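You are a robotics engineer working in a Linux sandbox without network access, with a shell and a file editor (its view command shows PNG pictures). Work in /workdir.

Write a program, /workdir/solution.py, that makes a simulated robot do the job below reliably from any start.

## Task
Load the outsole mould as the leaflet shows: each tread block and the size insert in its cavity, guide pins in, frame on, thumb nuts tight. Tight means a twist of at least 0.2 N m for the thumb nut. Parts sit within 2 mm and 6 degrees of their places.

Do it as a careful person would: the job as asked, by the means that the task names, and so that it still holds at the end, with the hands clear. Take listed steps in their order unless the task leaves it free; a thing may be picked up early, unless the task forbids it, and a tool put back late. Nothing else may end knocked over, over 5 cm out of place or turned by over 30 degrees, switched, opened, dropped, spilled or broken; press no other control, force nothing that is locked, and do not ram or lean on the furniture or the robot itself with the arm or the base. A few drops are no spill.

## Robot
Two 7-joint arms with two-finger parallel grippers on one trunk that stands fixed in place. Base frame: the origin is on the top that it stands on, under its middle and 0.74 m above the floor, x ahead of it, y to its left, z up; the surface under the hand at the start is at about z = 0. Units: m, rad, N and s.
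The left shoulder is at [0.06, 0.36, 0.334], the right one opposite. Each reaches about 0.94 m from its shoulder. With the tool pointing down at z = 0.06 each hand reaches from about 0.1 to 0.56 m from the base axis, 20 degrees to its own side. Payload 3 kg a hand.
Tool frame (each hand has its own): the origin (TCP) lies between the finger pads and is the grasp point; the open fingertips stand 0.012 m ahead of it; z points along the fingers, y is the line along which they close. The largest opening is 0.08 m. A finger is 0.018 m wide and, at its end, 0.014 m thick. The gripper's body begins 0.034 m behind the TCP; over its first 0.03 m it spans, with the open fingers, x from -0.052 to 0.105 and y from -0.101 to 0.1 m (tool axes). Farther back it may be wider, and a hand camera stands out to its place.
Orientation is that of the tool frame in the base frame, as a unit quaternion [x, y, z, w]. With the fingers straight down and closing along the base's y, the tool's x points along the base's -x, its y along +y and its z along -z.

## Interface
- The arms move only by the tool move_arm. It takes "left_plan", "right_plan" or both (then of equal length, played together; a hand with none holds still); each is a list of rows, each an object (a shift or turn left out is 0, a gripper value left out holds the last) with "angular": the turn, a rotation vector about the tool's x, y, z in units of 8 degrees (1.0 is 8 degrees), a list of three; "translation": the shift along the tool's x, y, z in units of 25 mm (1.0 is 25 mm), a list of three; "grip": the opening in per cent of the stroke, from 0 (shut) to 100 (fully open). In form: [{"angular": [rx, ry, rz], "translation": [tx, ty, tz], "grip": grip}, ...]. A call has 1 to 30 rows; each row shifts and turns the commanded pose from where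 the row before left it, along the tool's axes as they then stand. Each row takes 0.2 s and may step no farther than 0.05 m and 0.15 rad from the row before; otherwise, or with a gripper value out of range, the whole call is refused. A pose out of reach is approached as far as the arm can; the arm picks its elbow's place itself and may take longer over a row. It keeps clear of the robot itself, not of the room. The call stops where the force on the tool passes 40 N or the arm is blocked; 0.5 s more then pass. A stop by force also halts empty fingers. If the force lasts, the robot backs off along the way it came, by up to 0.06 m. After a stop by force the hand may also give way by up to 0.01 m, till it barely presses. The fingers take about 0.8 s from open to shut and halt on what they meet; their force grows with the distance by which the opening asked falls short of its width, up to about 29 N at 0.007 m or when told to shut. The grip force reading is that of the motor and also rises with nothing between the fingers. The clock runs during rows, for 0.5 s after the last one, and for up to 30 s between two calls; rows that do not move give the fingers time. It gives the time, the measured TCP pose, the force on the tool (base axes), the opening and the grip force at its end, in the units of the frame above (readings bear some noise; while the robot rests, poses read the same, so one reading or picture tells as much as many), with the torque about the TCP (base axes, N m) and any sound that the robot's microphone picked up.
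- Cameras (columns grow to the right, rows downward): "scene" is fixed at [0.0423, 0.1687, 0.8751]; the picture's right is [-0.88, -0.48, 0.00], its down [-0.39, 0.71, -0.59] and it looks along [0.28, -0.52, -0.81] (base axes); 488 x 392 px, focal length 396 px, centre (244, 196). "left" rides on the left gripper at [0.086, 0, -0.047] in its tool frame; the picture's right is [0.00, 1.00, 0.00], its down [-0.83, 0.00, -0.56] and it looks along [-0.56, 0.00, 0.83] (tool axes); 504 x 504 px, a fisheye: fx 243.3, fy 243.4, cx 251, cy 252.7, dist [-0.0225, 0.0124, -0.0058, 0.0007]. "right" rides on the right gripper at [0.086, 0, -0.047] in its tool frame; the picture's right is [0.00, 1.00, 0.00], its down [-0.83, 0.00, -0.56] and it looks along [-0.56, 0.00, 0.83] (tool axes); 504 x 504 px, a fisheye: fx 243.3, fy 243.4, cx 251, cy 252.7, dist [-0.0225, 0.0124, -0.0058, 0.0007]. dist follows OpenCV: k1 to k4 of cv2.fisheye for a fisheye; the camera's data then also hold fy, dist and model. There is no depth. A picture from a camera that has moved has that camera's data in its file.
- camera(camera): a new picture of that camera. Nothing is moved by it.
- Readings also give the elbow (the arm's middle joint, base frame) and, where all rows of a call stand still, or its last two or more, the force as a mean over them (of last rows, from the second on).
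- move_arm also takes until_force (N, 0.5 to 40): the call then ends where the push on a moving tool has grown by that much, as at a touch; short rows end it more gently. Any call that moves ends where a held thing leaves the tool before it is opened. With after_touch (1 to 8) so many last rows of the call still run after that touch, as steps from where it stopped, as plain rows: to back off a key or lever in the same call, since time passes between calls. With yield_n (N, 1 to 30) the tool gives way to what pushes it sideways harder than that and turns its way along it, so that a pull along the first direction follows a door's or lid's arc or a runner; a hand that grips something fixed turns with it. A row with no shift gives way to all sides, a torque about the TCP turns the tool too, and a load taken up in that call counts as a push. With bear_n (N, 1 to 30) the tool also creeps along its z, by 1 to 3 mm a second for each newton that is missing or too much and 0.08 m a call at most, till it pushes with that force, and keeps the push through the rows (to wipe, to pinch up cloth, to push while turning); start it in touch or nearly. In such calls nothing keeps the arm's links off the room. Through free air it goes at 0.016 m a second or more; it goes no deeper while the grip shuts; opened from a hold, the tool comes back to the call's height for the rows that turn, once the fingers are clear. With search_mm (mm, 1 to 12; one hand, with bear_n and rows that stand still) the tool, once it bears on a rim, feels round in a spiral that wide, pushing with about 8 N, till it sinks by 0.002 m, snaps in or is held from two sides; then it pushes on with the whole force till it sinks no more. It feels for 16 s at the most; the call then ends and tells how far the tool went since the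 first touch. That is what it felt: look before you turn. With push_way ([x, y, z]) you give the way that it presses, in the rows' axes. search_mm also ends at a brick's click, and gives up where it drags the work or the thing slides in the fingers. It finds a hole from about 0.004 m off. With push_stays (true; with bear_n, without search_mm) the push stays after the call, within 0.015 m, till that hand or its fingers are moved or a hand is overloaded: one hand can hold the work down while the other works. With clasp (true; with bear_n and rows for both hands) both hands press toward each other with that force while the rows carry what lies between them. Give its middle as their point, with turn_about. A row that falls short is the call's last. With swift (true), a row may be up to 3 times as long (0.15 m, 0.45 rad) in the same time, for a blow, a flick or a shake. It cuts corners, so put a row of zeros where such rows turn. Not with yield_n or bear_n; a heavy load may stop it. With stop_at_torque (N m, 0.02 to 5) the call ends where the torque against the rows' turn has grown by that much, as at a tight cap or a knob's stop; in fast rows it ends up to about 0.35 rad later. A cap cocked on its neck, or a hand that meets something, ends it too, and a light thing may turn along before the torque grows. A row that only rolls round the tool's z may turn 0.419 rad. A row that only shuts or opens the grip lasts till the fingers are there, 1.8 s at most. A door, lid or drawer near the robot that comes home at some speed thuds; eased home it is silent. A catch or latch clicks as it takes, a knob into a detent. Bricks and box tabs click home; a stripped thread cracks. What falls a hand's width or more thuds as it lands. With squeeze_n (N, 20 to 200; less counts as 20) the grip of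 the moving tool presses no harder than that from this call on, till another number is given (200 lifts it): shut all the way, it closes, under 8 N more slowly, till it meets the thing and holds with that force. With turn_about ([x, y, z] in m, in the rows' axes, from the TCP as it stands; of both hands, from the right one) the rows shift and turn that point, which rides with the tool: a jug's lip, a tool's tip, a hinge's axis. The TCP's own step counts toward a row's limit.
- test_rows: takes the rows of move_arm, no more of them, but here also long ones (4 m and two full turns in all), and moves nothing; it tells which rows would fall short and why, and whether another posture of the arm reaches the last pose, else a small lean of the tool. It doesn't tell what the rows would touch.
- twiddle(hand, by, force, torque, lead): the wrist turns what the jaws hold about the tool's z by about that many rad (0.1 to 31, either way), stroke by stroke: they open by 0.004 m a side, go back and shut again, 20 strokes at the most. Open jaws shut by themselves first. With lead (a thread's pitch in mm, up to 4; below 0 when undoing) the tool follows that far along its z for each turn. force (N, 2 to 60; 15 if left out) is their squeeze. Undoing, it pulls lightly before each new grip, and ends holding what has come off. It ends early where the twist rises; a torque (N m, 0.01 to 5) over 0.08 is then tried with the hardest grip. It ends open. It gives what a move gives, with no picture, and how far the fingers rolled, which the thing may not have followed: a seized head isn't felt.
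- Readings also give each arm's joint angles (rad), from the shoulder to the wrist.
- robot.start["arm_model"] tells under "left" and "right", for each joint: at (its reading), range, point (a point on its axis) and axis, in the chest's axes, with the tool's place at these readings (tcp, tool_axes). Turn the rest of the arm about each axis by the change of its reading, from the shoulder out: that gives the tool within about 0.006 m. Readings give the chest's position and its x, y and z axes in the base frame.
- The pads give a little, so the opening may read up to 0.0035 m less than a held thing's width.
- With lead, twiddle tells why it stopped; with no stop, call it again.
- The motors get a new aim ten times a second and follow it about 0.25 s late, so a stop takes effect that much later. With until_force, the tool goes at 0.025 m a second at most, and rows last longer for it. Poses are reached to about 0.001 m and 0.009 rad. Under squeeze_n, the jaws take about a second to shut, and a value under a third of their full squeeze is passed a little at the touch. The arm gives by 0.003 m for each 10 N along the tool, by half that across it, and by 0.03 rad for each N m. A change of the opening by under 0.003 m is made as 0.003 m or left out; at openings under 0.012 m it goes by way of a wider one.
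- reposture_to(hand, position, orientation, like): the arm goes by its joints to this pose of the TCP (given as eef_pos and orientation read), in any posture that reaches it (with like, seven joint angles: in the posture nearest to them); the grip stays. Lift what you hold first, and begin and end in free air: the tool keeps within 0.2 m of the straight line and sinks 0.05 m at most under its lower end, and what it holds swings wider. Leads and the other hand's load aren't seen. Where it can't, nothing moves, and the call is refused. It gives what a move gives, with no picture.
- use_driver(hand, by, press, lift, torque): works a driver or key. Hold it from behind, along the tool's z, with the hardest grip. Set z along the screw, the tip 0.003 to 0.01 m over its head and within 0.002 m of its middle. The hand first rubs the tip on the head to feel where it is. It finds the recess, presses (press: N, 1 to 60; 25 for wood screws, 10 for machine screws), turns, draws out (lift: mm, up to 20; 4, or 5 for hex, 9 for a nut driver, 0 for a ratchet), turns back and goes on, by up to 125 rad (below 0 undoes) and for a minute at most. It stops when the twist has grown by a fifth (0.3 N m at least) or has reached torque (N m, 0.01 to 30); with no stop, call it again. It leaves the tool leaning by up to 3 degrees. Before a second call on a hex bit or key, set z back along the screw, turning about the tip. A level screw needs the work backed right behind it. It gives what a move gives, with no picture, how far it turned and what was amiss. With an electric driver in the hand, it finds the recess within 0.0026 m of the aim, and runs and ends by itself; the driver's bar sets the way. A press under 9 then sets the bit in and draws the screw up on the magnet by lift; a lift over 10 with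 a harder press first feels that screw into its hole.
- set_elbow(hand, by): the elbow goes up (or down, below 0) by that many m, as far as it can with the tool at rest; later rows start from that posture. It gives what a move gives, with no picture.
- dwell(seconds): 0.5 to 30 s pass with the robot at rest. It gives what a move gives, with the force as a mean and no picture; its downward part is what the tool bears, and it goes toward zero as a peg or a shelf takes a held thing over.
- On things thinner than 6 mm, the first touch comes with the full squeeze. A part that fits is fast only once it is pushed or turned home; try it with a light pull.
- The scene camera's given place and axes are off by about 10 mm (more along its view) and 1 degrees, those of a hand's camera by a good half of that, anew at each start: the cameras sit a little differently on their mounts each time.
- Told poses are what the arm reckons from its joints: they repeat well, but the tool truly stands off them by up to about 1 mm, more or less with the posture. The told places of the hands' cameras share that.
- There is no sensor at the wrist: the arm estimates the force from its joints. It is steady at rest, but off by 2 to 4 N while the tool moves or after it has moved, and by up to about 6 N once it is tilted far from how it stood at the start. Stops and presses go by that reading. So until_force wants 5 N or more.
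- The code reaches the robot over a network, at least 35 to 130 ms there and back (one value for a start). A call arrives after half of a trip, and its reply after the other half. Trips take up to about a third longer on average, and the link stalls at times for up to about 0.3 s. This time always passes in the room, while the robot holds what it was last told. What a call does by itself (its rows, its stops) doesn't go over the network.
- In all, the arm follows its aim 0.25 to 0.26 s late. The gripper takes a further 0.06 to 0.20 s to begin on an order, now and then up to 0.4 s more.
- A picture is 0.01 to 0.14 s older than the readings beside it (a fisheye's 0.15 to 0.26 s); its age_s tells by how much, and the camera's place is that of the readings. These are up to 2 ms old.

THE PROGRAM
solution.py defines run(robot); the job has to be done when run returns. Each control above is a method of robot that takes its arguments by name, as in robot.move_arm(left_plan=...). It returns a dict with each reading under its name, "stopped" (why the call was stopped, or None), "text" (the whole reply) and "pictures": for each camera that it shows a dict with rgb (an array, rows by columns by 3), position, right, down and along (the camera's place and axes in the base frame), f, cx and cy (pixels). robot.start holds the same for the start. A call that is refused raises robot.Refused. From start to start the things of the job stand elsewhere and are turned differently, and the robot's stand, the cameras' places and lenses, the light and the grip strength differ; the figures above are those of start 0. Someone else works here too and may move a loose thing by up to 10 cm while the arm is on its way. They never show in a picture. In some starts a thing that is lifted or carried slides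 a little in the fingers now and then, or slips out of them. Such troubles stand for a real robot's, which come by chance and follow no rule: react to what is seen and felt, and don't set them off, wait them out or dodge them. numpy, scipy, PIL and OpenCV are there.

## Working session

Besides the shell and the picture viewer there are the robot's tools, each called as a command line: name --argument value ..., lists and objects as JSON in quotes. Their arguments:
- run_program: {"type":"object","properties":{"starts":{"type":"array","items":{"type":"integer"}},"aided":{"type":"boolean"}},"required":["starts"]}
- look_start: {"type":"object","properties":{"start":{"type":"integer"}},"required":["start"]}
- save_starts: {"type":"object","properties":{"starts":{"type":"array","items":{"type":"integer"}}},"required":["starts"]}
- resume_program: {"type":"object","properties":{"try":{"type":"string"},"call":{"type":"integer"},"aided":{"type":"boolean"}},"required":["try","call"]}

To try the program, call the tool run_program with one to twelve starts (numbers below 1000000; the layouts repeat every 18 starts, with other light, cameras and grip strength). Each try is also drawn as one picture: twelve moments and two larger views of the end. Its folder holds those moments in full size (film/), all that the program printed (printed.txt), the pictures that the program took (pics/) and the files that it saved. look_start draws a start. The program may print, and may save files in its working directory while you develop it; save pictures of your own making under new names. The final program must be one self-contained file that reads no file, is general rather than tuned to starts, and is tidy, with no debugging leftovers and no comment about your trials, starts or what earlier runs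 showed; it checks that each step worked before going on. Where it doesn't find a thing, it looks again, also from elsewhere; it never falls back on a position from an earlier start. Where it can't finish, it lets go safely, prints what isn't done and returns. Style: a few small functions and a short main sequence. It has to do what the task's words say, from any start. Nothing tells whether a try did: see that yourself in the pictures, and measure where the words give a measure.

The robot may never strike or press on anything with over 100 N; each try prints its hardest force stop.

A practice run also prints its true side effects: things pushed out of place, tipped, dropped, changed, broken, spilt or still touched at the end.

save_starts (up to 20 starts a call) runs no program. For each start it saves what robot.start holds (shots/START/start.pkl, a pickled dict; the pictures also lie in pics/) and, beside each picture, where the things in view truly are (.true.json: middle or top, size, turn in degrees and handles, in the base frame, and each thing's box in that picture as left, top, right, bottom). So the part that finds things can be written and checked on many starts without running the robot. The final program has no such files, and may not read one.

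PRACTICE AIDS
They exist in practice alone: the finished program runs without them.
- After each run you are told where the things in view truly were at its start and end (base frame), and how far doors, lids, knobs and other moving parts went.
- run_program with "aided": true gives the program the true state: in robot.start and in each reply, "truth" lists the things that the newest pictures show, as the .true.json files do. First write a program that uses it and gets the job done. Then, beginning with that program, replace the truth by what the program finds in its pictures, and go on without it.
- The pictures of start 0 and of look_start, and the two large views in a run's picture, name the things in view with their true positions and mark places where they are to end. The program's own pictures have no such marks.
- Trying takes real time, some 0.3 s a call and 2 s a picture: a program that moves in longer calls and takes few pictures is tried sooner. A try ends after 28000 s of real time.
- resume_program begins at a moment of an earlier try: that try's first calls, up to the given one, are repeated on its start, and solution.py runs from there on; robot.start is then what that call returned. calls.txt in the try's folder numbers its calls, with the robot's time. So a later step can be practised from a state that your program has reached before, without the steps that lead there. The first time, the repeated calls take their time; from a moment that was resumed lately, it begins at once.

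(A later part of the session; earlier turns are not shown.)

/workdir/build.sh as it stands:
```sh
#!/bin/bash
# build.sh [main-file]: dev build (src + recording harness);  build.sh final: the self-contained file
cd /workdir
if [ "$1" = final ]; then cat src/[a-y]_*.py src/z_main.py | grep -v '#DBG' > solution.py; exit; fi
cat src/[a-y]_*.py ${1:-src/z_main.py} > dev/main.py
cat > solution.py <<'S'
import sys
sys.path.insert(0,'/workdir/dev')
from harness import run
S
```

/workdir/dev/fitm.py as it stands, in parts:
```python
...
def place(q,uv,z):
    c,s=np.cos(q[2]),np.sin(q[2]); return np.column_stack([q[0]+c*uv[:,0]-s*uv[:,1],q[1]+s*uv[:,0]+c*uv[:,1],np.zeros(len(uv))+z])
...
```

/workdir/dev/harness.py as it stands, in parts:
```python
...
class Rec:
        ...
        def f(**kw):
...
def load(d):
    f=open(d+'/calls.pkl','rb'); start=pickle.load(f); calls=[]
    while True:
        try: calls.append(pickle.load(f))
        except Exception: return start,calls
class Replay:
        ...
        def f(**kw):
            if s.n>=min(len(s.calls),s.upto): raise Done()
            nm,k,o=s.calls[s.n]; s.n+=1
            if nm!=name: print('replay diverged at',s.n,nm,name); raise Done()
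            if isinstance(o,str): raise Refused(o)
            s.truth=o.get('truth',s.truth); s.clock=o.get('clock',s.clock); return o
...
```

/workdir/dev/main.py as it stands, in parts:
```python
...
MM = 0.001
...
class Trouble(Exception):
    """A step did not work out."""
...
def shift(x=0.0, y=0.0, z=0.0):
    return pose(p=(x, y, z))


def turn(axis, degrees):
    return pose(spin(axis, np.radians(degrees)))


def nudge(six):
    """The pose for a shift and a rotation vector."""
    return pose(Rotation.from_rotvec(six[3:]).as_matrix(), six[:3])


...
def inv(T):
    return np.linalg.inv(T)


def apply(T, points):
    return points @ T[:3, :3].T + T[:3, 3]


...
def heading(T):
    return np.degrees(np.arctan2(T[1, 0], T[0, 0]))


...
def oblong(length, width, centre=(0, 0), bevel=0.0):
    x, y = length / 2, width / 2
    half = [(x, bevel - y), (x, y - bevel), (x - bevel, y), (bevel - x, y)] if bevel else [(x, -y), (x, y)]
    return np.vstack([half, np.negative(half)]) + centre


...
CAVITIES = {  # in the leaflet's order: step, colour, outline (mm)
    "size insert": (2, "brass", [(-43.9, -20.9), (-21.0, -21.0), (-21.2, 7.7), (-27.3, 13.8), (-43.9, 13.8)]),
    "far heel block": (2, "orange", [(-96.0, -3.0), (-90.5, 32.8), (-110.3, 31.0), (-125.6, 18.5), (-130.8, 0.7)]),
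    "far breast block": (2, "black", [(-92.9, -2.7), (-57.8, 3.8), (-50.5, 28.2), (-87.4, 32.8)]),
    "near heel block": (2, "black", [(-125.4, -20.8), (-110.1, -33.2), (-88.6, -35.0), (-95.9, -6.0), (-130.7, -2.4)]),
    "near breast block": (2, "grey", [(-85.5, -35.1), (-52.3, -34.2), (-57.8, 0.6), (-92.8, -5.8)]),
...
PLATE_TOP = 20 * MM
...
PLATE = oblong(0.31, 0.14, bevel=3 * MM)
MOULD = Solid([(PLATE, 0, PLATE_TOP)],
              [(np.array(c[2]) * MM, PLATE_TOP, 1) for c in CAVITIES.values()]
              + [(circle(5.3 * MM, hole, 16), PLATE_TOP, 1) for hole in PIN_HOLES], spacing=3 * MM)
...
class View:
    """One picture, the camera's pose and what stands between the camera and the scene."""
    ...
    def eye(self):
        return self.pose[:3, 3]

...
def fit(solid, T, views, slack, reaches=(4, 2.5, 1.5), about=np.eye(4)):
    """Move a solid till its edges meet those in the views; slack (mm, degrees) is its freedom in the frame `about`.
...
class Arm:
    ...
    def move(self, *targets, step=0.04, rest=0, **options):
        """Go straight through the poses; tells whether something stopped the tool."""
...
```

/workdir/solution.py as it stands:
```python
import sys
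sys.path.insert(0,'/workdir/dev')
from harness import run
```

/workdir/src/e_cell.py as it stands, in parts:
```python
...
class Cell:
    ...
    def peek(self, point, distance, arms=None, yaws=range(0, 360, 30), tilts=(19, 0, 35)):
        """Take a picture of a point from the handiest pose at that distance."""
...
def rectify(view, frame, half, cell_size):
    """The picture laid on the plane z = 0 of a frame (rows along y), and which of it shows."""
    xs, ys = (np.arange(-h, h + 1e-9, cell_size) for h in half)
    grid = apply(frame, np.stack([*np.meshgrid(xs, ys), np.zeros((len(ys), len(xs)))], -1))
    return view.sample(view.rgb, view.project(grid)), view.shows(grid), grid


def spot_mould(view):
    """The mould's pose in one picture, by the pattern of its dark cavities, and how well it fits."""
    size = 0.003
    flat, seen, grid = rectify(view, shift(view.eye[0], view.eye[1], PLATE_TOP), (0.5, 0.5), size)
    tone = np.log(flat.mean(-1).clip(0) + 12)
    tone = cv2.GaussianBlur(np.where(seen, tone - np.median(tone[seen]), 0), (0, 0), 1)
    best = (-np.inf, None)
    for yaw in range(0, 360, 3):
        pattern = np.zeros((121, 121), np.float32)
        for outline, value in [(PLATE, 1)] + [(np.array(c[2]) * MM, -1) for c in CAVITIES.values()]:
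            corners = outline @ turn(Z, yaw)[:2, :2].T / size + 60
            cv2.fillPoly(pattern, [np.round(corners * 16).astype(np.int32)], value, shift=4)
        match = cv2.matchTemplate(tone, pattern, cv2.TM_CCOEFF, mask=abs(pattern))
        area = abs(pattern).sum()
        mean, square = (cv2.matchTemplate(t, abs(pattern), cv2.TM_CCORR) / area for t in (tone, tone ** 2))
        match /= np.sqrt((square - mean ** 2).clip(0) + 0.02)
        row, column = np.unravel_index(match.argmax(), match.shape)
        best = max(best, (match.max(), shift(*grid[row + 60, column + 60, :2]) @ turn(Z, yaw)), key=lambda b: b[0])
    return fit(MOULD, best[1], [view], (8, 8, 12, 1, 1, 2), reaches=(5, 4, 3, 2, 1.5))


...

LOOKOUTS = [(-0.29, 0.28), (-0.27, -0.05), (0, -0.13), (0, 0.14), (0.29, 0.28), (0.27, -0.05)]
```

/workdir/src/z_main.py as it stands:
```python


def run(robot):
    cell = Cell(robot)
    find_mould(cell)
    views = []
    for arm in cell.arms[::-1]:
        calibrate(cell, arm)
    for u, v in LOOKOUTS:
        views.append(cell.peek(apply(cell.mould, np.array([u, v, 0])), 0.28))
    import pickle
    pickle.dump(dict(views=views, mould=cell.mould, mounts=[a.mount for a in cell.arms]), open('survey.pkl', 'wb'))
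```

```bash
cd /workdir; python3 - <<'E'
p='src/e_cell.py'; s=open(p).read()
a=s.index('def spot_mould'); b=s.index('LOOKOUTS')
s=s[:a]+'''def spot_mould(view, yaws):
    """The mould's pose in one picture, by the pattern of its dark cavities, and how well it fits."""
    size = 3 * MM
    flat, seen, grid = rectify(view, shift(view.eye[0], view.eye[1], PLATE_TOP), (0.5, 0.5), size)
    tone = np.log(flat.mean(-1).clip(0) + 12)
    tone = cv2.GaussianBlur(np.where(seen, tone - np.median(tone[seen]), 0), (0, 0), 1)
    places = []
    for yaw in yaws:
        pattern = np.zeros((121, 121), np.float32)
        for outline, value in [(PLATE, 1)] + [(np.array(c[2]) * MM, -1) for c in CAVITIES.values()]:
            corners = outline @ turn(Z, yaw)[:2, :2].T / size + 60
            cv2.fillPoly(pattern, [np.round(corners * 16).astype(np.int32)], value, shift=4)
        plate = abs(pattern)
        match, mean, square = (cv2.matchTemplate(t, k / plate.sum(), cv2.TM_CCORR) for t, k in (
            (tone, pattern - plate * pattern.sum() / plate.sum()), (tone, plate), (tone ** 2, plate)))
        match /= np.sqrt((square - mean ** 2).clip(0) + 0.02)
        row, column = np.unravel_index(match.argmax(), match.shape)
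        places.append((match.max(), shift(*grid[row + 60, column + 60, :2]) @ turn(Z, yaw)))
    T = max(places, key=lambda place: place[0])[1]
    sight = (view.eye - T[:3, 3]) / view.eye[2]
    fits = [fit(MOULD, shift(*sight * rise) @ T, [view], (8, 8, 8, 1, 1, 2), (5, 4, 3, 2, 1.5))
            for rise in np.array([0, -5, 5, -10, 10, -15, 15]) * MM]
    return max(fits, key=lambda f: f[1])


def level(T, z=0.0):
    return shift(T[0, 3], T[1, 3], z) @ turn(Z, heading(T))


def find_mould(cell):
    for arm in cell.arms:
        arm.move(shift(-0.06, 0, max(0.36 - arm.aim[2, 3], 0)) @ arm.aim)
    for y in (-0.2, 0.2, -0.45, 0.0, 0.45):
        view = cell.peek(np.array([0.28, y, 0]), 0.4)
        T, share = spot_mould(view, range(0, 360, 4)) if view else (None, 0)
        if share > 0.5:
            cell.mould = level(T)
            return
    raise Trouble("the mould is not to be seen")


def calibrate(cell, arm):
    """Work out how the arm's camera truly sits, from pictures of the mould taken from several sides."""
    corners = np.pad(oblong(0.2, 0.1), ((0, 0), (0, 1)), constant_values=PLATE_TOP)
    seen, x = [], np.zeros(9)

    def mould(x):
        return cell.mould @ nudge([x[6], x[7], 0, 0, 0, x[8]])

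    def misses(x):
        return np.concatenate([(apply(told @ nudge(x[:6]), local) - apply(mould(x), corners)).ravel()
                               for told, local in seen] + [0.03 * x])

    for yaw, distance in ((0, 0.24), (90, 0.19), (180, 0.19), (-90, 0.19)):
        points = (apply(cell.mould, np.array([-u * arm.chain.side, 0, PLATE_TOP])) for u in (0.02, 0.1))
        view = next(filter(None, (cell.peek(p, distance, [arm], (yaw, yaw - 30, yaw + 30)) for p in points)), None)
        T, share = spot_mould(view, heading(cell.mould) + np.array([-2, 0, 2])) if view else (None, 0)
        print('   view', yaw, round(share, 2))  #DBG
        if share > 0.5:
            seen.append((view.told, apply(inv(view.pose) @ T, corners)))
            x = least_squares(misses, x, x_scale=0.01).x
            arm.mount = nudge(x[:6])
    if len(seen) < 2:
        raise Trouble(f"the {arm.name} camera does not see the mould")
    print(arm.name, len(seen), 'mount', (x * 1000).round(1), 'rms', (misses(x).std() * 1000).round(2))  #DBG
    cell.mould = mould(x)
    print('mould', cell.mould[:2, 3] * 1000, heading(cell.mould))  #DBG


'''+s[b:]
open(p,'w').write(s)
E
./build.sh; cd dev; python3 -c "
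from main import *; import pickle,time
L=pickle.load(open('../runs/003_start3/log.pkl','rb'))[6:]+pickle.load(open('../runs/004_start3/log.pkl','rb'))[:11:2]
np.set_printoptions(precision=4,suppress=True)
for l in L:
    t=time.time(); T,s=spot_mould(View(l['pic']),[-92,-90,-88]); print(T[:3,3],round(heading(T),2),round(s,2),round(time.time()-t,1))
"
```

```text
[ 0.2418 -0.0544  0.0114] -90.74 0.81 0.4
[ 0.2417 -0.0562  0.0119] -90.79 0.82 0.3
[ 0.2415 -0.0539  0.0117] -91.06 0.8 0.3
[ 0.2426 -0.0565  0.0126] -90.88 0.76 0.3
[ 0.243  -0.0523  0.0114] -90.67 0.55 0.3
[ 0.2349 -0.0555  0.008 ] -90.85 0.76 0.3
[ 0.2361 -0.0551  0.0084] -90.88 0.76 0.3
[ 0.2416 -0.0527  0.0053] -89.58 0.44 0.3
[ 0.2382 -0.0454  0.008 ] -90.74 0.79 0.4
[ 0.2361 -0.0547  0.0076] -90.78 0.73 0.3
[ 0.2485 -0.0626  0.0074] -90.95 0.79 0.4
[ 0.2543 -0.0502  0.0079] -91.17 0.61 0.4
[ 0.2489 -0.056   0.0114] -90.79 0.77 0.3
[ 0.2411 -0.055   0.0125] -90.71 0.81 0.4
```

run_program --starts '[0,3]' --aided true

```text
start 0: the program ran to its end; ended at 62 s after 36 calls; force stops 0; side effects: none; picture: runs/007_start0/film.png
truly, at the start (base frame, m): orange tread block middle [0.38, -0.573, 0.01], turned 76.0 degrees; grey tread block middle [0.197, -0.658, 0.01], turned 34.0 degrees; grey tread block middle [0.343, -0.686, 0.01], turned 33.0 degrees; black tread block middle [0.241, -0.119, 0.01], turned 176.0 degrees; black tread block middle [0.143, -0.068, 0.01], turned -166.0 degrees; orange tread block middle [0.529, -0.017, 0.01], turned -140.0 degrees; black tread block middle [0.115, -0.148, 0.01], turned -99.0 degrees; black tread block middle [0.374, -0.107, 0.01], turned -118.0 degrees; orange tread block middle [0.571, -0.644, 0.01], turned 82.0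 degrees; brass size insert middle [0.312, -0.09, 0.008], turned -124.0 degrees; blue mould frame middle [0.418, -0.35, 0.016], turned -90.0 degrees; guide pin middle [0.468, -0.058, 0.027], turned 90.0 degrees; guide pin middle [0.468, -0.642, 0.027], turned 90.0 degrees; thumb nut middle [0.181, -0.147, 0.009], turned -23.0 degrees; thumb nut middle [0.293, -0.675, 0.013], turned 90.0 degrees; leaflet middle [0.599, -0.377, 0.133], turned -91.0 degrees
truly, at the end (base frame, m): orange tread block middle [0.38, -0.573, 0.01], turned 76.0 degrees; black tread block middle [0.081, -0.514, 0.01], turned 163.0 degrees; grey tread block middle [0.197, -0.658, 0.01], turned 34.0 degrees; grey tread block middle [0.343, -0.686, 0.01], turned 33.0 degrees; black tread block middle [0.241, -0.119, 0.01], turned 176.0 degrees; black tread block middle [0.143, -0.068, 0.01], turned -166.0 degrees; orange tread block middle [0.529, -0.017, 0.01], turned -140.0 degrees; grey tread block middle [0.063, -0.651, 0.01], turned 11.0 degrees; black tread block middle [0.115, -0.148, 0.01], turned -99.0 degrees; black tread block middle [0.374, -0.107, 0.01], turned -118.0 degrees; orange tread block middle [0.571, -0.644, 0.01], turned 82.0 degrees; brass size insert middle [0.312, -0.09, 0.008], turned -124.0 degrees; blue mould frame middle [0.418, -0.35, 0.016], turned -90.0 degrees; guide pin middle [0.468, -0.058, 0.027], turned 90.0 degrees; guide pin middle [0.468, -0.642, 0.027], turned 90.0 degrees; thumb nut middle [0.181, -0.147, 0.009], turned -23.0 degrees
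left 3 mount [  0.9   5.6  -3.9   5.3  -3.3  23.8   1.8  -0.2 -19.3] rms 0.37
mould [ 244.72 -353.46] -90.64904583084088
 real 80 s, in calls 67 s

start 3: the program ran to its end; ended at 66 s after 35 calls; force stops 0; side effects: none; picture: runs/007_start3/film.png
truly, at the start (base frame, m): orange tread block middle [0.223, -0.336, 0.01], turned 74.0 degrees; black tread block middle [0.382, -0.385, 0.01], turned -30.0 degrees; grey tread block middle [0.038, -0.126, 0.01], turned 64.0 degrees; grey tread block middle [0.583, -0.388, 0.01], turned -84.0 degrees; black tread block middle [0.129, -0.128, 0.01], turned -106.0 degrees; black tread block middle [0.383, 0.187, 0.01], turned -22.0 degrees; orange tread block middle [0.531, 0.289, 0.01], turned -13.0 degrees; grey tread block middle [0.134, -0.239, 0.01], turned 31.0 degrees; black tread block middle [0.118, 0.063, 0.01], turned -108.0 degrees; black tread block middle [0.294, 0.158, 0.01], turned 159.0 degrees; orange tread block middle [0.622, -0.305, 0.01], turned -176.0 degrees; brass size insert middle [0.211, 0.184, 0.008], turned 13.0 degrees; blue mould frame middle [0.413, -0.048, 0.016], turned -91.0 degrees; guide pin middle [0.468, 0.242, 0.027], turned 90.0 degrees; guide pin middle [0.468, -0.342, 0.027], turned 90.0 degrees; thumb nut middle [0.157, 0.205, 0.009], turned 169.0 degrees
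truly, at the end (base frame, m): orange tread block middle [0.223, -0.336, 0.01], turned 74.0 degrees; black tread block middle [0.382, -0.385, 0.01], turned -30.0 degrees; grey tread block middle [0.038, -0.126, 0.01], turned 64.0 degrees; grey tread block middle [0.583, -0.388, 0.01], turned -84.0 degrees; black tread block middle [0.129, -0.128, 0.01], turned -106.0 degrees; grey tread block middle [0.134, -0.239, 0.01], turned 31.0 degrees; black tread block middle [0.118, 0.063, 0.01], turned -108.0 degrees; black tread block middle [0.294, 0.158, 0.01], turned 159.0 degrees; orange tread block middle [0.622, -0.305, 0.01], turned -176.0 degrees; brass size insert middle [0.211, 0.184, 0.008], turned 13.0 degrees; blue mould frame middle [0.413, -0.048, 0.016], turned -91.0 degrees; guide pin middle [0.468, -0.342, 0.027], turned 90.0 degrees; thumb nut middle [0.157, 0.205, 0.009], turned 169.0 degrees; thumb nut middle [0.413, -0.268, 0.009], turned -33.0 degrees; card tube middle [0.335, -0.483, 0.08], turned 90.0 degrees; card tube middle [0.245, -0.483, 0.08], turned 90.0 degrees
left 4 mount [-1.5  2.4  3.5  6.5 -0.3  9.9 -0.7 -1.2 11.8] rms 0.48
mould [244.9  -52.19] -90.72135572832012
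 real 83 s, in calls 69 s
```

```bash
cd /workdir && ls -la . src dev runs && cat build.sh && wc -l src/*
```

```text
.:
total 52
drwxr-xr-x  9 agent agent 4096 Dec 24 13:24 .
drwxr-xr-x 22 root  root  4096 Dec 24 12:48 ..
-rwxr-xr-x  1 agent agent  374 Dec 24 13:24 build.sh
drwxr-xr-x  3 agent agent 4096 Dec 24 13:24 dev
drwxr-xr-x  2 agent agent 4096 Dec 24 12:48 pics
drwxr-xr-x  9 agent agent 4096 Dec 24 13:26 runs
drwxr-xr-x 20 agent agent 4096 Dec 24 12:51 shots
-rw-r--r--  1 agent agent   69 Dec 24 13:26 solution.py
drwxr-xr-x  2 agent agent 4096 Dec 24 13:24 src
drwxr-xr-x  3 agent agent 4096 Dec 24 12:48 start0
-rw-r--r--  1 agent agent  243 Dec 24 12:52 truth.py
drwxr-xr-x  2 agent agent 4096 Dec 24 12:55 v

dev:
total 80
drwxr-xr-x 3 agent agent  4096 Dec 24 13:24 .
drwxr-xr-x 9 agent agent  4096 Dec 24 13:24 ..
drwxr-xr-x 2 agent agent  4096 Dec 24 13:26 __pycache__
-rw-r--r-- 1 agent agent  2131 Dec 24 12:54 basic.py
-rw-r--r-- 1 agent agent  2129 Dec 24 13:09 cam.py
-rw-r--r-- 1 agent agent   520 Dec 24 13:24 fake.py
-rw-r--r-- 1 agent agent  5679 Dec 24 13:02 fitm.py
-rw-r--r-- 1 agent agent  2061 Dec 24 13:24 harness.py
-rw-r--r-- 1 agent agent  4052 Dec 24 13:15 kin.py
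-rw-r--r-- 1 agent agent 34097 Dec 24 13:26 main.py
-rw-r--r-- 1 agent agent  2539 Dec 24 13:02 mould0.pkl

runs:
total 36
drwxr-xr-x 9 agent agent 4096 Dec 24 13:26 .
drwxr-xr-x 9 agent agent 4096 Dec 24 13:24 ..
drwxr-xr-x 3 agent agent 4096 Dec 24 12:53 002_start3
drwxr-xr-x 4 agent agent 4096 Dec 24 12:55 003_start3
drwxr-xr-x 4 agent agent 4096 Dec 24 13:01 004_start3
drwxr-xr-x 4 agent agent 4096 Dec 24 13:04 005_start0
drwxr-xr-x 4 agent agent 4096 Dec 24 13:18 006_start3
drwxr-xr-x 4 agent agent 4096 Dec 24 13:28 007_start0
drwxr-xr-x 4 agent agent 4096 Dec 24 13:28 007_start3

src:
total 56
drwxr-xr-x 2 agent agent  4096 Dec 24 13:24 .
drwxr-xr-x 9 agent agent  4096 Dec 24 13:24 ..
-rw-r--r-- 1 agent agent  5280 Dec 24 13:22 a_geometry.py
-rw-r--r-- 1 agent agent  2165 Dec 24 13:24 b_parts.py
-rw-r--r-- 1 agent agent  5216 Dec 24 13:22 c_vision.py
-rw-r--r-- 1 agent agent 14825 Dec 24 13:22 d_arms.py
-rw-r--r-- 1 agent agent  6235 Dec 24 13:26 e_cell.py
-rw-r--r-- 1 agent agent   376 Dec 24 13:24 z_main.py
#!/bin/bash
# build.sh [main-file]: dev build (src + recording harness);  build.sh final: the self-contained file
cd /workdir
if [ "$1" = final ]; then cat src/[a-y]_*.py src/z_main.py | grep -v '#DBG' > solution.py; exit; fi
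cat src/[a-y]_*.py ${1:-src/z_main.py} > dev/main.py
cat > solution.py <<'S'
import sys
sys.path.insert(0,'/workdir/dev')
from harness import run
S
  153 src/a_geometry.py
   32 src/b_parts.py
  100 src/c_vision.py
  303 src/d_arms.py
  130 src/e_cell.py
   12 src/z_main.py
  730 total
```

```bash
cd /workdir && cat src/a_geometry.py src/b_parts.py src/c_vision.py
```

```text
"""Load the outsole mould: size insert and tread blocks, guide pins, frame, thumb nuts."""
import itertools

import cv2
import numpy as np
from scipy.optimize import least_squares
from scipy.sparse.csgraph import dijkstra
from scipy.spatial.transform import Rotation

MM = 0.001
X, Y, Z = np.eye(3)


class Trouble(Exception):
    """A step did not work out."""


# ---------------------------------------------------------------- geometry

def dot(a, b):
    return (a * b).sum(-1)


def unit(v):
    return v / (np.linalg.norm(v, axis=-1, keepdims=True) + 1e-12)


def spin(axis, angle):
    return Rotation.from_rotvec(np.multiply.outer(angle, axis)).as_matrix()


def pose(R=np.eye(3), p=(0, 0, 0)):
    T = np.zeros(np.shape(R)[:-2] + (4, 4))
    T[..., :3, :3], T[..., :3, 3], T[..., 3, 3] = R, p, 1
    return T


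def shift(x=0.0, y=0.0, z=0.0):
    return pose(p=(x, y, z))


def turn(axis, degrees):
    return pose(spin(axis, np.radians(degrees)))


def nudge(six):
    """The pose for a shift and a rotation vector."""
    return pose(Rotation.from_rotvec(six[3:]).as_matrix(), six[:3])


def as_six(T):
    return np.append(T[:3, 3], Rotation.from_matrix(T[:3, :3]).as_rotvec())


def inv(T):
    return np.linalg.inv(T)


def apply(T, points):
    return points @ T[:3, :3].T + T[:3, 3]


def rotated(R, v):
    return (R @ v[..., None])[..., 0]


def apart(A, B):
    """Distance (m) and angle (degrees) between two poses."""
    six = as_six(inv(A) @ B)
    return np.linalg.norm(six[:3]), np.degrees(np.linalg.norm(six[3:]))


def heading(T):
    return np.degrees(np.arctan2(T[1, 0], T[0, 0]))


def slant(T):
    return np.degrees(np.arccos(np.clip(T[2, 2], -1, 1)))


def circle(radius, centre=(0, 0), corners=24):
    a = np.linspace(0, 2 * np.pi, corners, endpoint=False)
    return np.column_stack([np.cos(a), np.sin(a)]) * radius + centre


def oblong(length, width, centre=(0, 0), bevel=0.0):
    x, y = length / 2, width / 2
    half = [(x, bevel - y), (x, y - bevel), (x - bevel, y), (bevel - x, y)] if bevel else [(x, -y), (x, y)]
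    return np.vstack([half, np.negative(half)]) + centre


def side_normals(outline):
    side = unit(np.roll(outline, -1, 0) - outline)
    return np.column_stack([side[:, 1], -side[:, 0]])


def inset(outline, by):
    after = side_normals(outline)
    before = np.roll(after, 1, 0)
    return outline - by * (before + after) / (1 + dot(before, after))[:, None]


def prism(outline, low, high):
    """A convex prism along z as outward normals and their offsets."""
    normals = side_normals(outline)
    return (np.vstack([np.pad(normals, ((0, 0), (0, 1))), Z, -Z]),
            np.append(dot(normals, outline), [high, -low]))


def crosses(prisms, starts, ends):
    """Which of the segments pass through one of the prisms."""
    hit = np.zeros(len(starts), bool)
    for normals, offsets in prisms:
        rate = (ends - starts) @ normals.T + 1e-12
        at = (offsets - starts @ normals.T) / rate
        hit |= np.where(rate < 0, at, 0).max(1).clip(0) < np.where(rate > 0, at, 1).min(1).clip(None, 1)
    return hit


class Solid:
    """Convex prisms (outline, low, high) and rims (outline, height, facing), with points along their edges."""

    def __init__(self, prisms, rims=(), spacing=1.5 * MM):
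        self.prisms = [prism(*p) for p in prisms]
        self.corners = np.vstack([np.pad(o, ((0, 0), (0, 1)), constant_values=z) for o, *zs in prisms for z in zs])
        self.centre = (self.corners.min(0) + self.corners.max(0)) / 2
        self.half = np.ptp(self.corners, axis=0) / 2
        edges = []
        for (outline, low, high), (normals, _) in zip(prisms, self.prisms):
            for i, (a, b) in enumerate(zip(outline, np.roll(outline, -1, 0))):
                edges += [([*a, high], [*b, high], Z, normals[i]), ([*a, low], [*b, low], -Z, normals[i]),
                          ([*a, low], [*a, high], normals[i], normals[(i - 1) % len(outline)])]
        for outline, z, facing in rims:
            edges += [([*a, z], [*b, z], facing * Z, facing * Z) for a, b in zip(outline, np.roll(outline, -1, 0))]
        samples = []
        for a, b, face, other in edges:
            way = np.subtract(b, a)
            count = max(1, int(np.linalg.norm(way) / spacing) - 1)
            samples += [(a + way * (i + 1) / (count + 1), unit(way), face, other) for i in range(count)]
        self.points, self.ways, self.face, self.other = np.array(samples).transpose(1, 0, 2)
        self.rim = dot(self.face, self.other) > 0.9999

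    def edges(self, eye):
        """Points on the edges that show from an eye point, and how plainly (outline 1, crease less)."""
        sight = unit(eye - self.points)
        front, back = dot(self.face, sight) > 0.03, dot(self.other, sight) > 0.03
        crease = front & back & (dot(self.face, self.other) < 0.1)
        keep = np.flatnonzero((front != back) | crease | (self.rim & front))
        points, sight = self.points[keep], sight[keep]
        hidden = crosses(self.prisms, points + sight * 0.4 * MM, points + sight)
        backed = crosses(self.prisms, points - sight * 0.4 * MM, points - sight)
        weight = np.where(self.rim[keep] | ~(backed | crease[keep]), 1.0, 0.3)
        return points[~hidden], self.ways[keep][~hidden], weight[~hidden]


# ---------------------------------------------------------------- the parts and the workplace
# The mould's frame lies on the table under its middle: x runs from heel to toe, y away from the robot.

CAVITIES = {  # in the leaflet's order: step, colour, outline (mm)
    "size insert": (2, "brass", [(-43.9, -20.9), (-21.0, -21.0), (-21.2, 7.7), (-27.3, 13.8), (-43.9, 13.8)]),
    "far heel block": (2, "orange", [(-96.0, -3.0), (-90.5, 32.8), (-110.3, 31.0), (-125.6, 18.5), (-130.8, 0.7)]),
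    "far breast block": (2, "black", [(-92.9, -2.7), (-57.8, 3.8), (-50.5, 28.2), (-87.4, 32.8)]),
    "near heel block": (2, "black", [(-125.4, -20.8), (-110.1, -33.2), (-88.6, -35.0), (-95.9, -6.0), (-130.7, -2.4)]),
    "near breast block": (2, "grey", [(-85.5, -35.1), (-52.3, -34.2), (-57.8, 0.6), (-92.8, -5.8)]),
    "far waist block": (3, "orange", [(-7.1, -3.6), (29.9, 6.6), (22.5, 39.6), (-12.7, 28.5)]),
    "far ball block": (3, "black", [(33.0, 6.7), (59.5, -2.4), (68.0, 46.1), (43.0, 46.1), (25.5, 40.5)]),
    "near waist block": (3, "black", [(-14.6, -38.4), (23.4, -45.8), (29.8, 3.4), (-7.1, -6.8)]),
    "near ball block": (3, "grey", [(26.4, -46.2), (42.8, -48.0), (65.0, -43.3), (59.4, -5.7), (33.0, 3.5)]),
    "far front block": (4, "grey", [(62.6, -2.6), (97.3, 3.8), (94.4, 39.4), (71.0, 45.7)]),
    "near front block": (4, "black", [(68.0, -42.5), (100.2, -30.5), (97.7, 0.7), (62.5, -5.7)]),
    "toe block": (4, "orange", [(103.1, -28.6), (118.6, -16.5), (126.3, 3.6), (120.6, 22.6), (97.6, 37.6)]),
}
PLATE_TOP = 20 * MM
PIN_HOLES = np.array([(-132.9, 50.6), (132.9, -50.6)]) * MM
PLATE = oblong(0.31, 0.14, bevel=3 * MM)
MOULD = Solid([(PLATE, 0, PLATE_TOP)],
              [(np.array(c[2]) * MM, PLATE_TOP, 1) for c in CAVITIES.values()]
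              + [(circle(5.3 * MM, hole, 16), PLATE_TOP, 1) for hole in PIN_HOLES], spacing=3 * MM)

DOWN = turn(Y, 180)
MAST = [(shift(0, 0, 0.04), (0.047, 0.047, 0.04)), (shift(-0.04, 0, 0.09), (0.105, 0.026, 0.012)),
        (shift(-0.008, 0, 0.1) @ turn(Y, -13) @ shift(z=0.45), (0.02, 0.02, 0.45))]
TABLE = (shift(z=-0.5), (2, 2, 0.5))
BODY_MARGIN = 0.036
GAMMA, DARK, FAINT = 1.6, 0.02, 0.1


# ---------------------------------------------------------------- pictures

class View:
    """One picture, the camera's pose and what stands between the camera and the scene."""

    def __init__(self, picture, mount=np.eye(4), screens=()):
        axes = np.column_stack([picture["right"], picture["down"], picture["along"]])
        self.told = pose(Rotation.from_matrix(axes).as_matrix(), picture["position"])
        self.pose = self.told @ mount
        self.screens = list(screens)
        self.rgb = picture["rgb"].astype(np.float32)
        self.light = (self.rgb / 255) ** GAMMA
        self.focal = np.array([picture["f"], picture.get("fy", picture["f"])])
        self.middle = np.array([picture["cx"], picture["cy"]])
        self.dist = picture.get("dist")
        tone = cv2.GaussianBlur(np.log(self.rgb + 12), (0, 0), 1.0)
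        self.slope = np.stack(np.gradient(tone, axis=(1, 0)), -1)

    @property
    def eye(self):
        return self.pose[:3, 3]

    def project(self, points):
        c = (points - self.eye) @ self.pose[:3, :3]
        r = np.hypot(c[..., 0], c[..., 1]) + 1e-12
        a = np.arctan2(r, c[..., 2])
        bent = np.tan(a.clip(0, 1.5)) if self.dist is None else a * np.polyval([*self.dist[::-1], 1], a.clip(0, 1.5) ** 2)
        return self.middle + self.focal * c[..., :2] * (bent / r)[..., None]

    def sample(self, image, pixels):
        pixels = pixels.astype(np.float32)
        return cv2.remap(image, pixels[..., 0], pixels[..., 1], cv2.INTER_CUBIC)

    def shows(self, points):
        """Which points lie in the picture with nothing known in front of them."""
        pixels = self.project(points)
        seen = ((pixels > 6) & (pixels < np.array(self.rgb.shape[1::-1]) - 7)).all(-1)
        if self.dist is not None:
            seen &= np.linalg.norm(pixels - self.middle, axis=-1) < 1.04 * self.focal[0]
        for solid, T in self.screens:
            local = inv(T)
            seen[seen] = ~crosses(solid.prisms, apply(local, points[seen]), apply(local, self.eye))
        return seen

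    def edges(self, solid, T):
        """The solid's visible edge points, their pixels, the edges' normals in the picture and their weights."""
        points, ways, weight = solid.edges(apply(inv(T), self.eye))
        seen = self.shows(apply(T, points))
        points, ways, weight = points[seen], ways[seen], weight[seen]
        pixels = self.project(apply(T, points))
        along = unit(self.project(apply(T, points + ways * 0.1 * MM)) - pixels)
        return points, pixels, along[:, ::-1] * [1, -1], weight

    def find_edges(self, pixels, normals, reach):
        """How far along each normal the plainest edge lies (px), and its contrast."""
        steps = np.arange(-reach - 1, reach + 1.01, 0.25)
        line = self.sample(self.light, pixels[:, None] + steps[:, None] * normals[:, None])
        change = np.linalg.norm(line[:, 4:] - line[:, :-4], axis=-1)
        contrast = (change / (np.linalg.norm(line[:, 4:] + line[:, :-4], axis=-1) / 2 + DARK))[:, 1:-1]
        before, at, after, steps = change[:, :-2], change[:, 1:-1], change[:, 2:], steps[3:-3]
        peak = (at >= before) & (at > after)
        best = np.arange(len(at)), (peak * np.sqrt(contrast) * np.exp(-0.5 * (steps / reach) ** 2)).argmax(1)
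        fine = 0.125 * (before - after)[best] / np.minimum((before - 2 * at + after)[best], -1e-9)
        return steps[best[1]] + fine.clip(-0.2, 0.2), (contrast * peak)[best]


def fit(solid, T, views, slack, reaches=(4, 2.5, 1.5), about=np.eye(4)):
    """Move a solid till its edges meet those in the views; slack (mm, degrees) is its freedom in the frame `about`.

    Gives the pose and the share of the edges that were met."""
    slack = np.array(slack, float) * np.repeat([MM, np.pi / 180], 3)
    free, six, share = np.flatnonzero(slack), np.zeros(6), 0.0
    before, behind = T @ about, inv(about)

    def misses(six):
        now = before @ nudge(six) @ behind
        return np.concatenate([dot(v.project(apply(now, p)) - found, n) for v, p, found, n in pairs])

    for reach in reaches:
        pairs, weights, sure = [], [], []
        for view in views:
            points, pixels, normals, weight = view.edges(solid, before @ nudge(six) @ behind)
            if len(points):
                offset, contrast = view.find_edges(pixels, normals, reach)
                pairs.append((view, points, pixels + offset[:, None] * normals, normals))
                weights.append(weight)
                sure.append((contrast / FAINT - 0.5).clip(0, 1))
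        if sum(map(len, weights)) < 12:
            return T, 0.0
        weights, sure = np.concatenate(weights), np.concatenate(sure)
        for _ in range(3):
            miss = misses(six)
            J = np.column_stack([(misses(six + 1e-6 * e) - miss) / 1e-6 for e in np.eye(6)[free]])
            w = weights * sure / (1 + (miss / (0.25 * reach)) ** 2) ** 2
            H = J.T @ (J * w[:, None]) + np.diag(slack[free] ** -2.0)
            six[free] -= np.linalg.solve(H, J.T @ (w * miss) + six[free] / slack[free] ** 2)
        share = np.average(sure * np.exp(-0.5 * (misses(six) / 0.6) ** 2), weights=weights)
    return before @ nudge(six) @ behind, share
```

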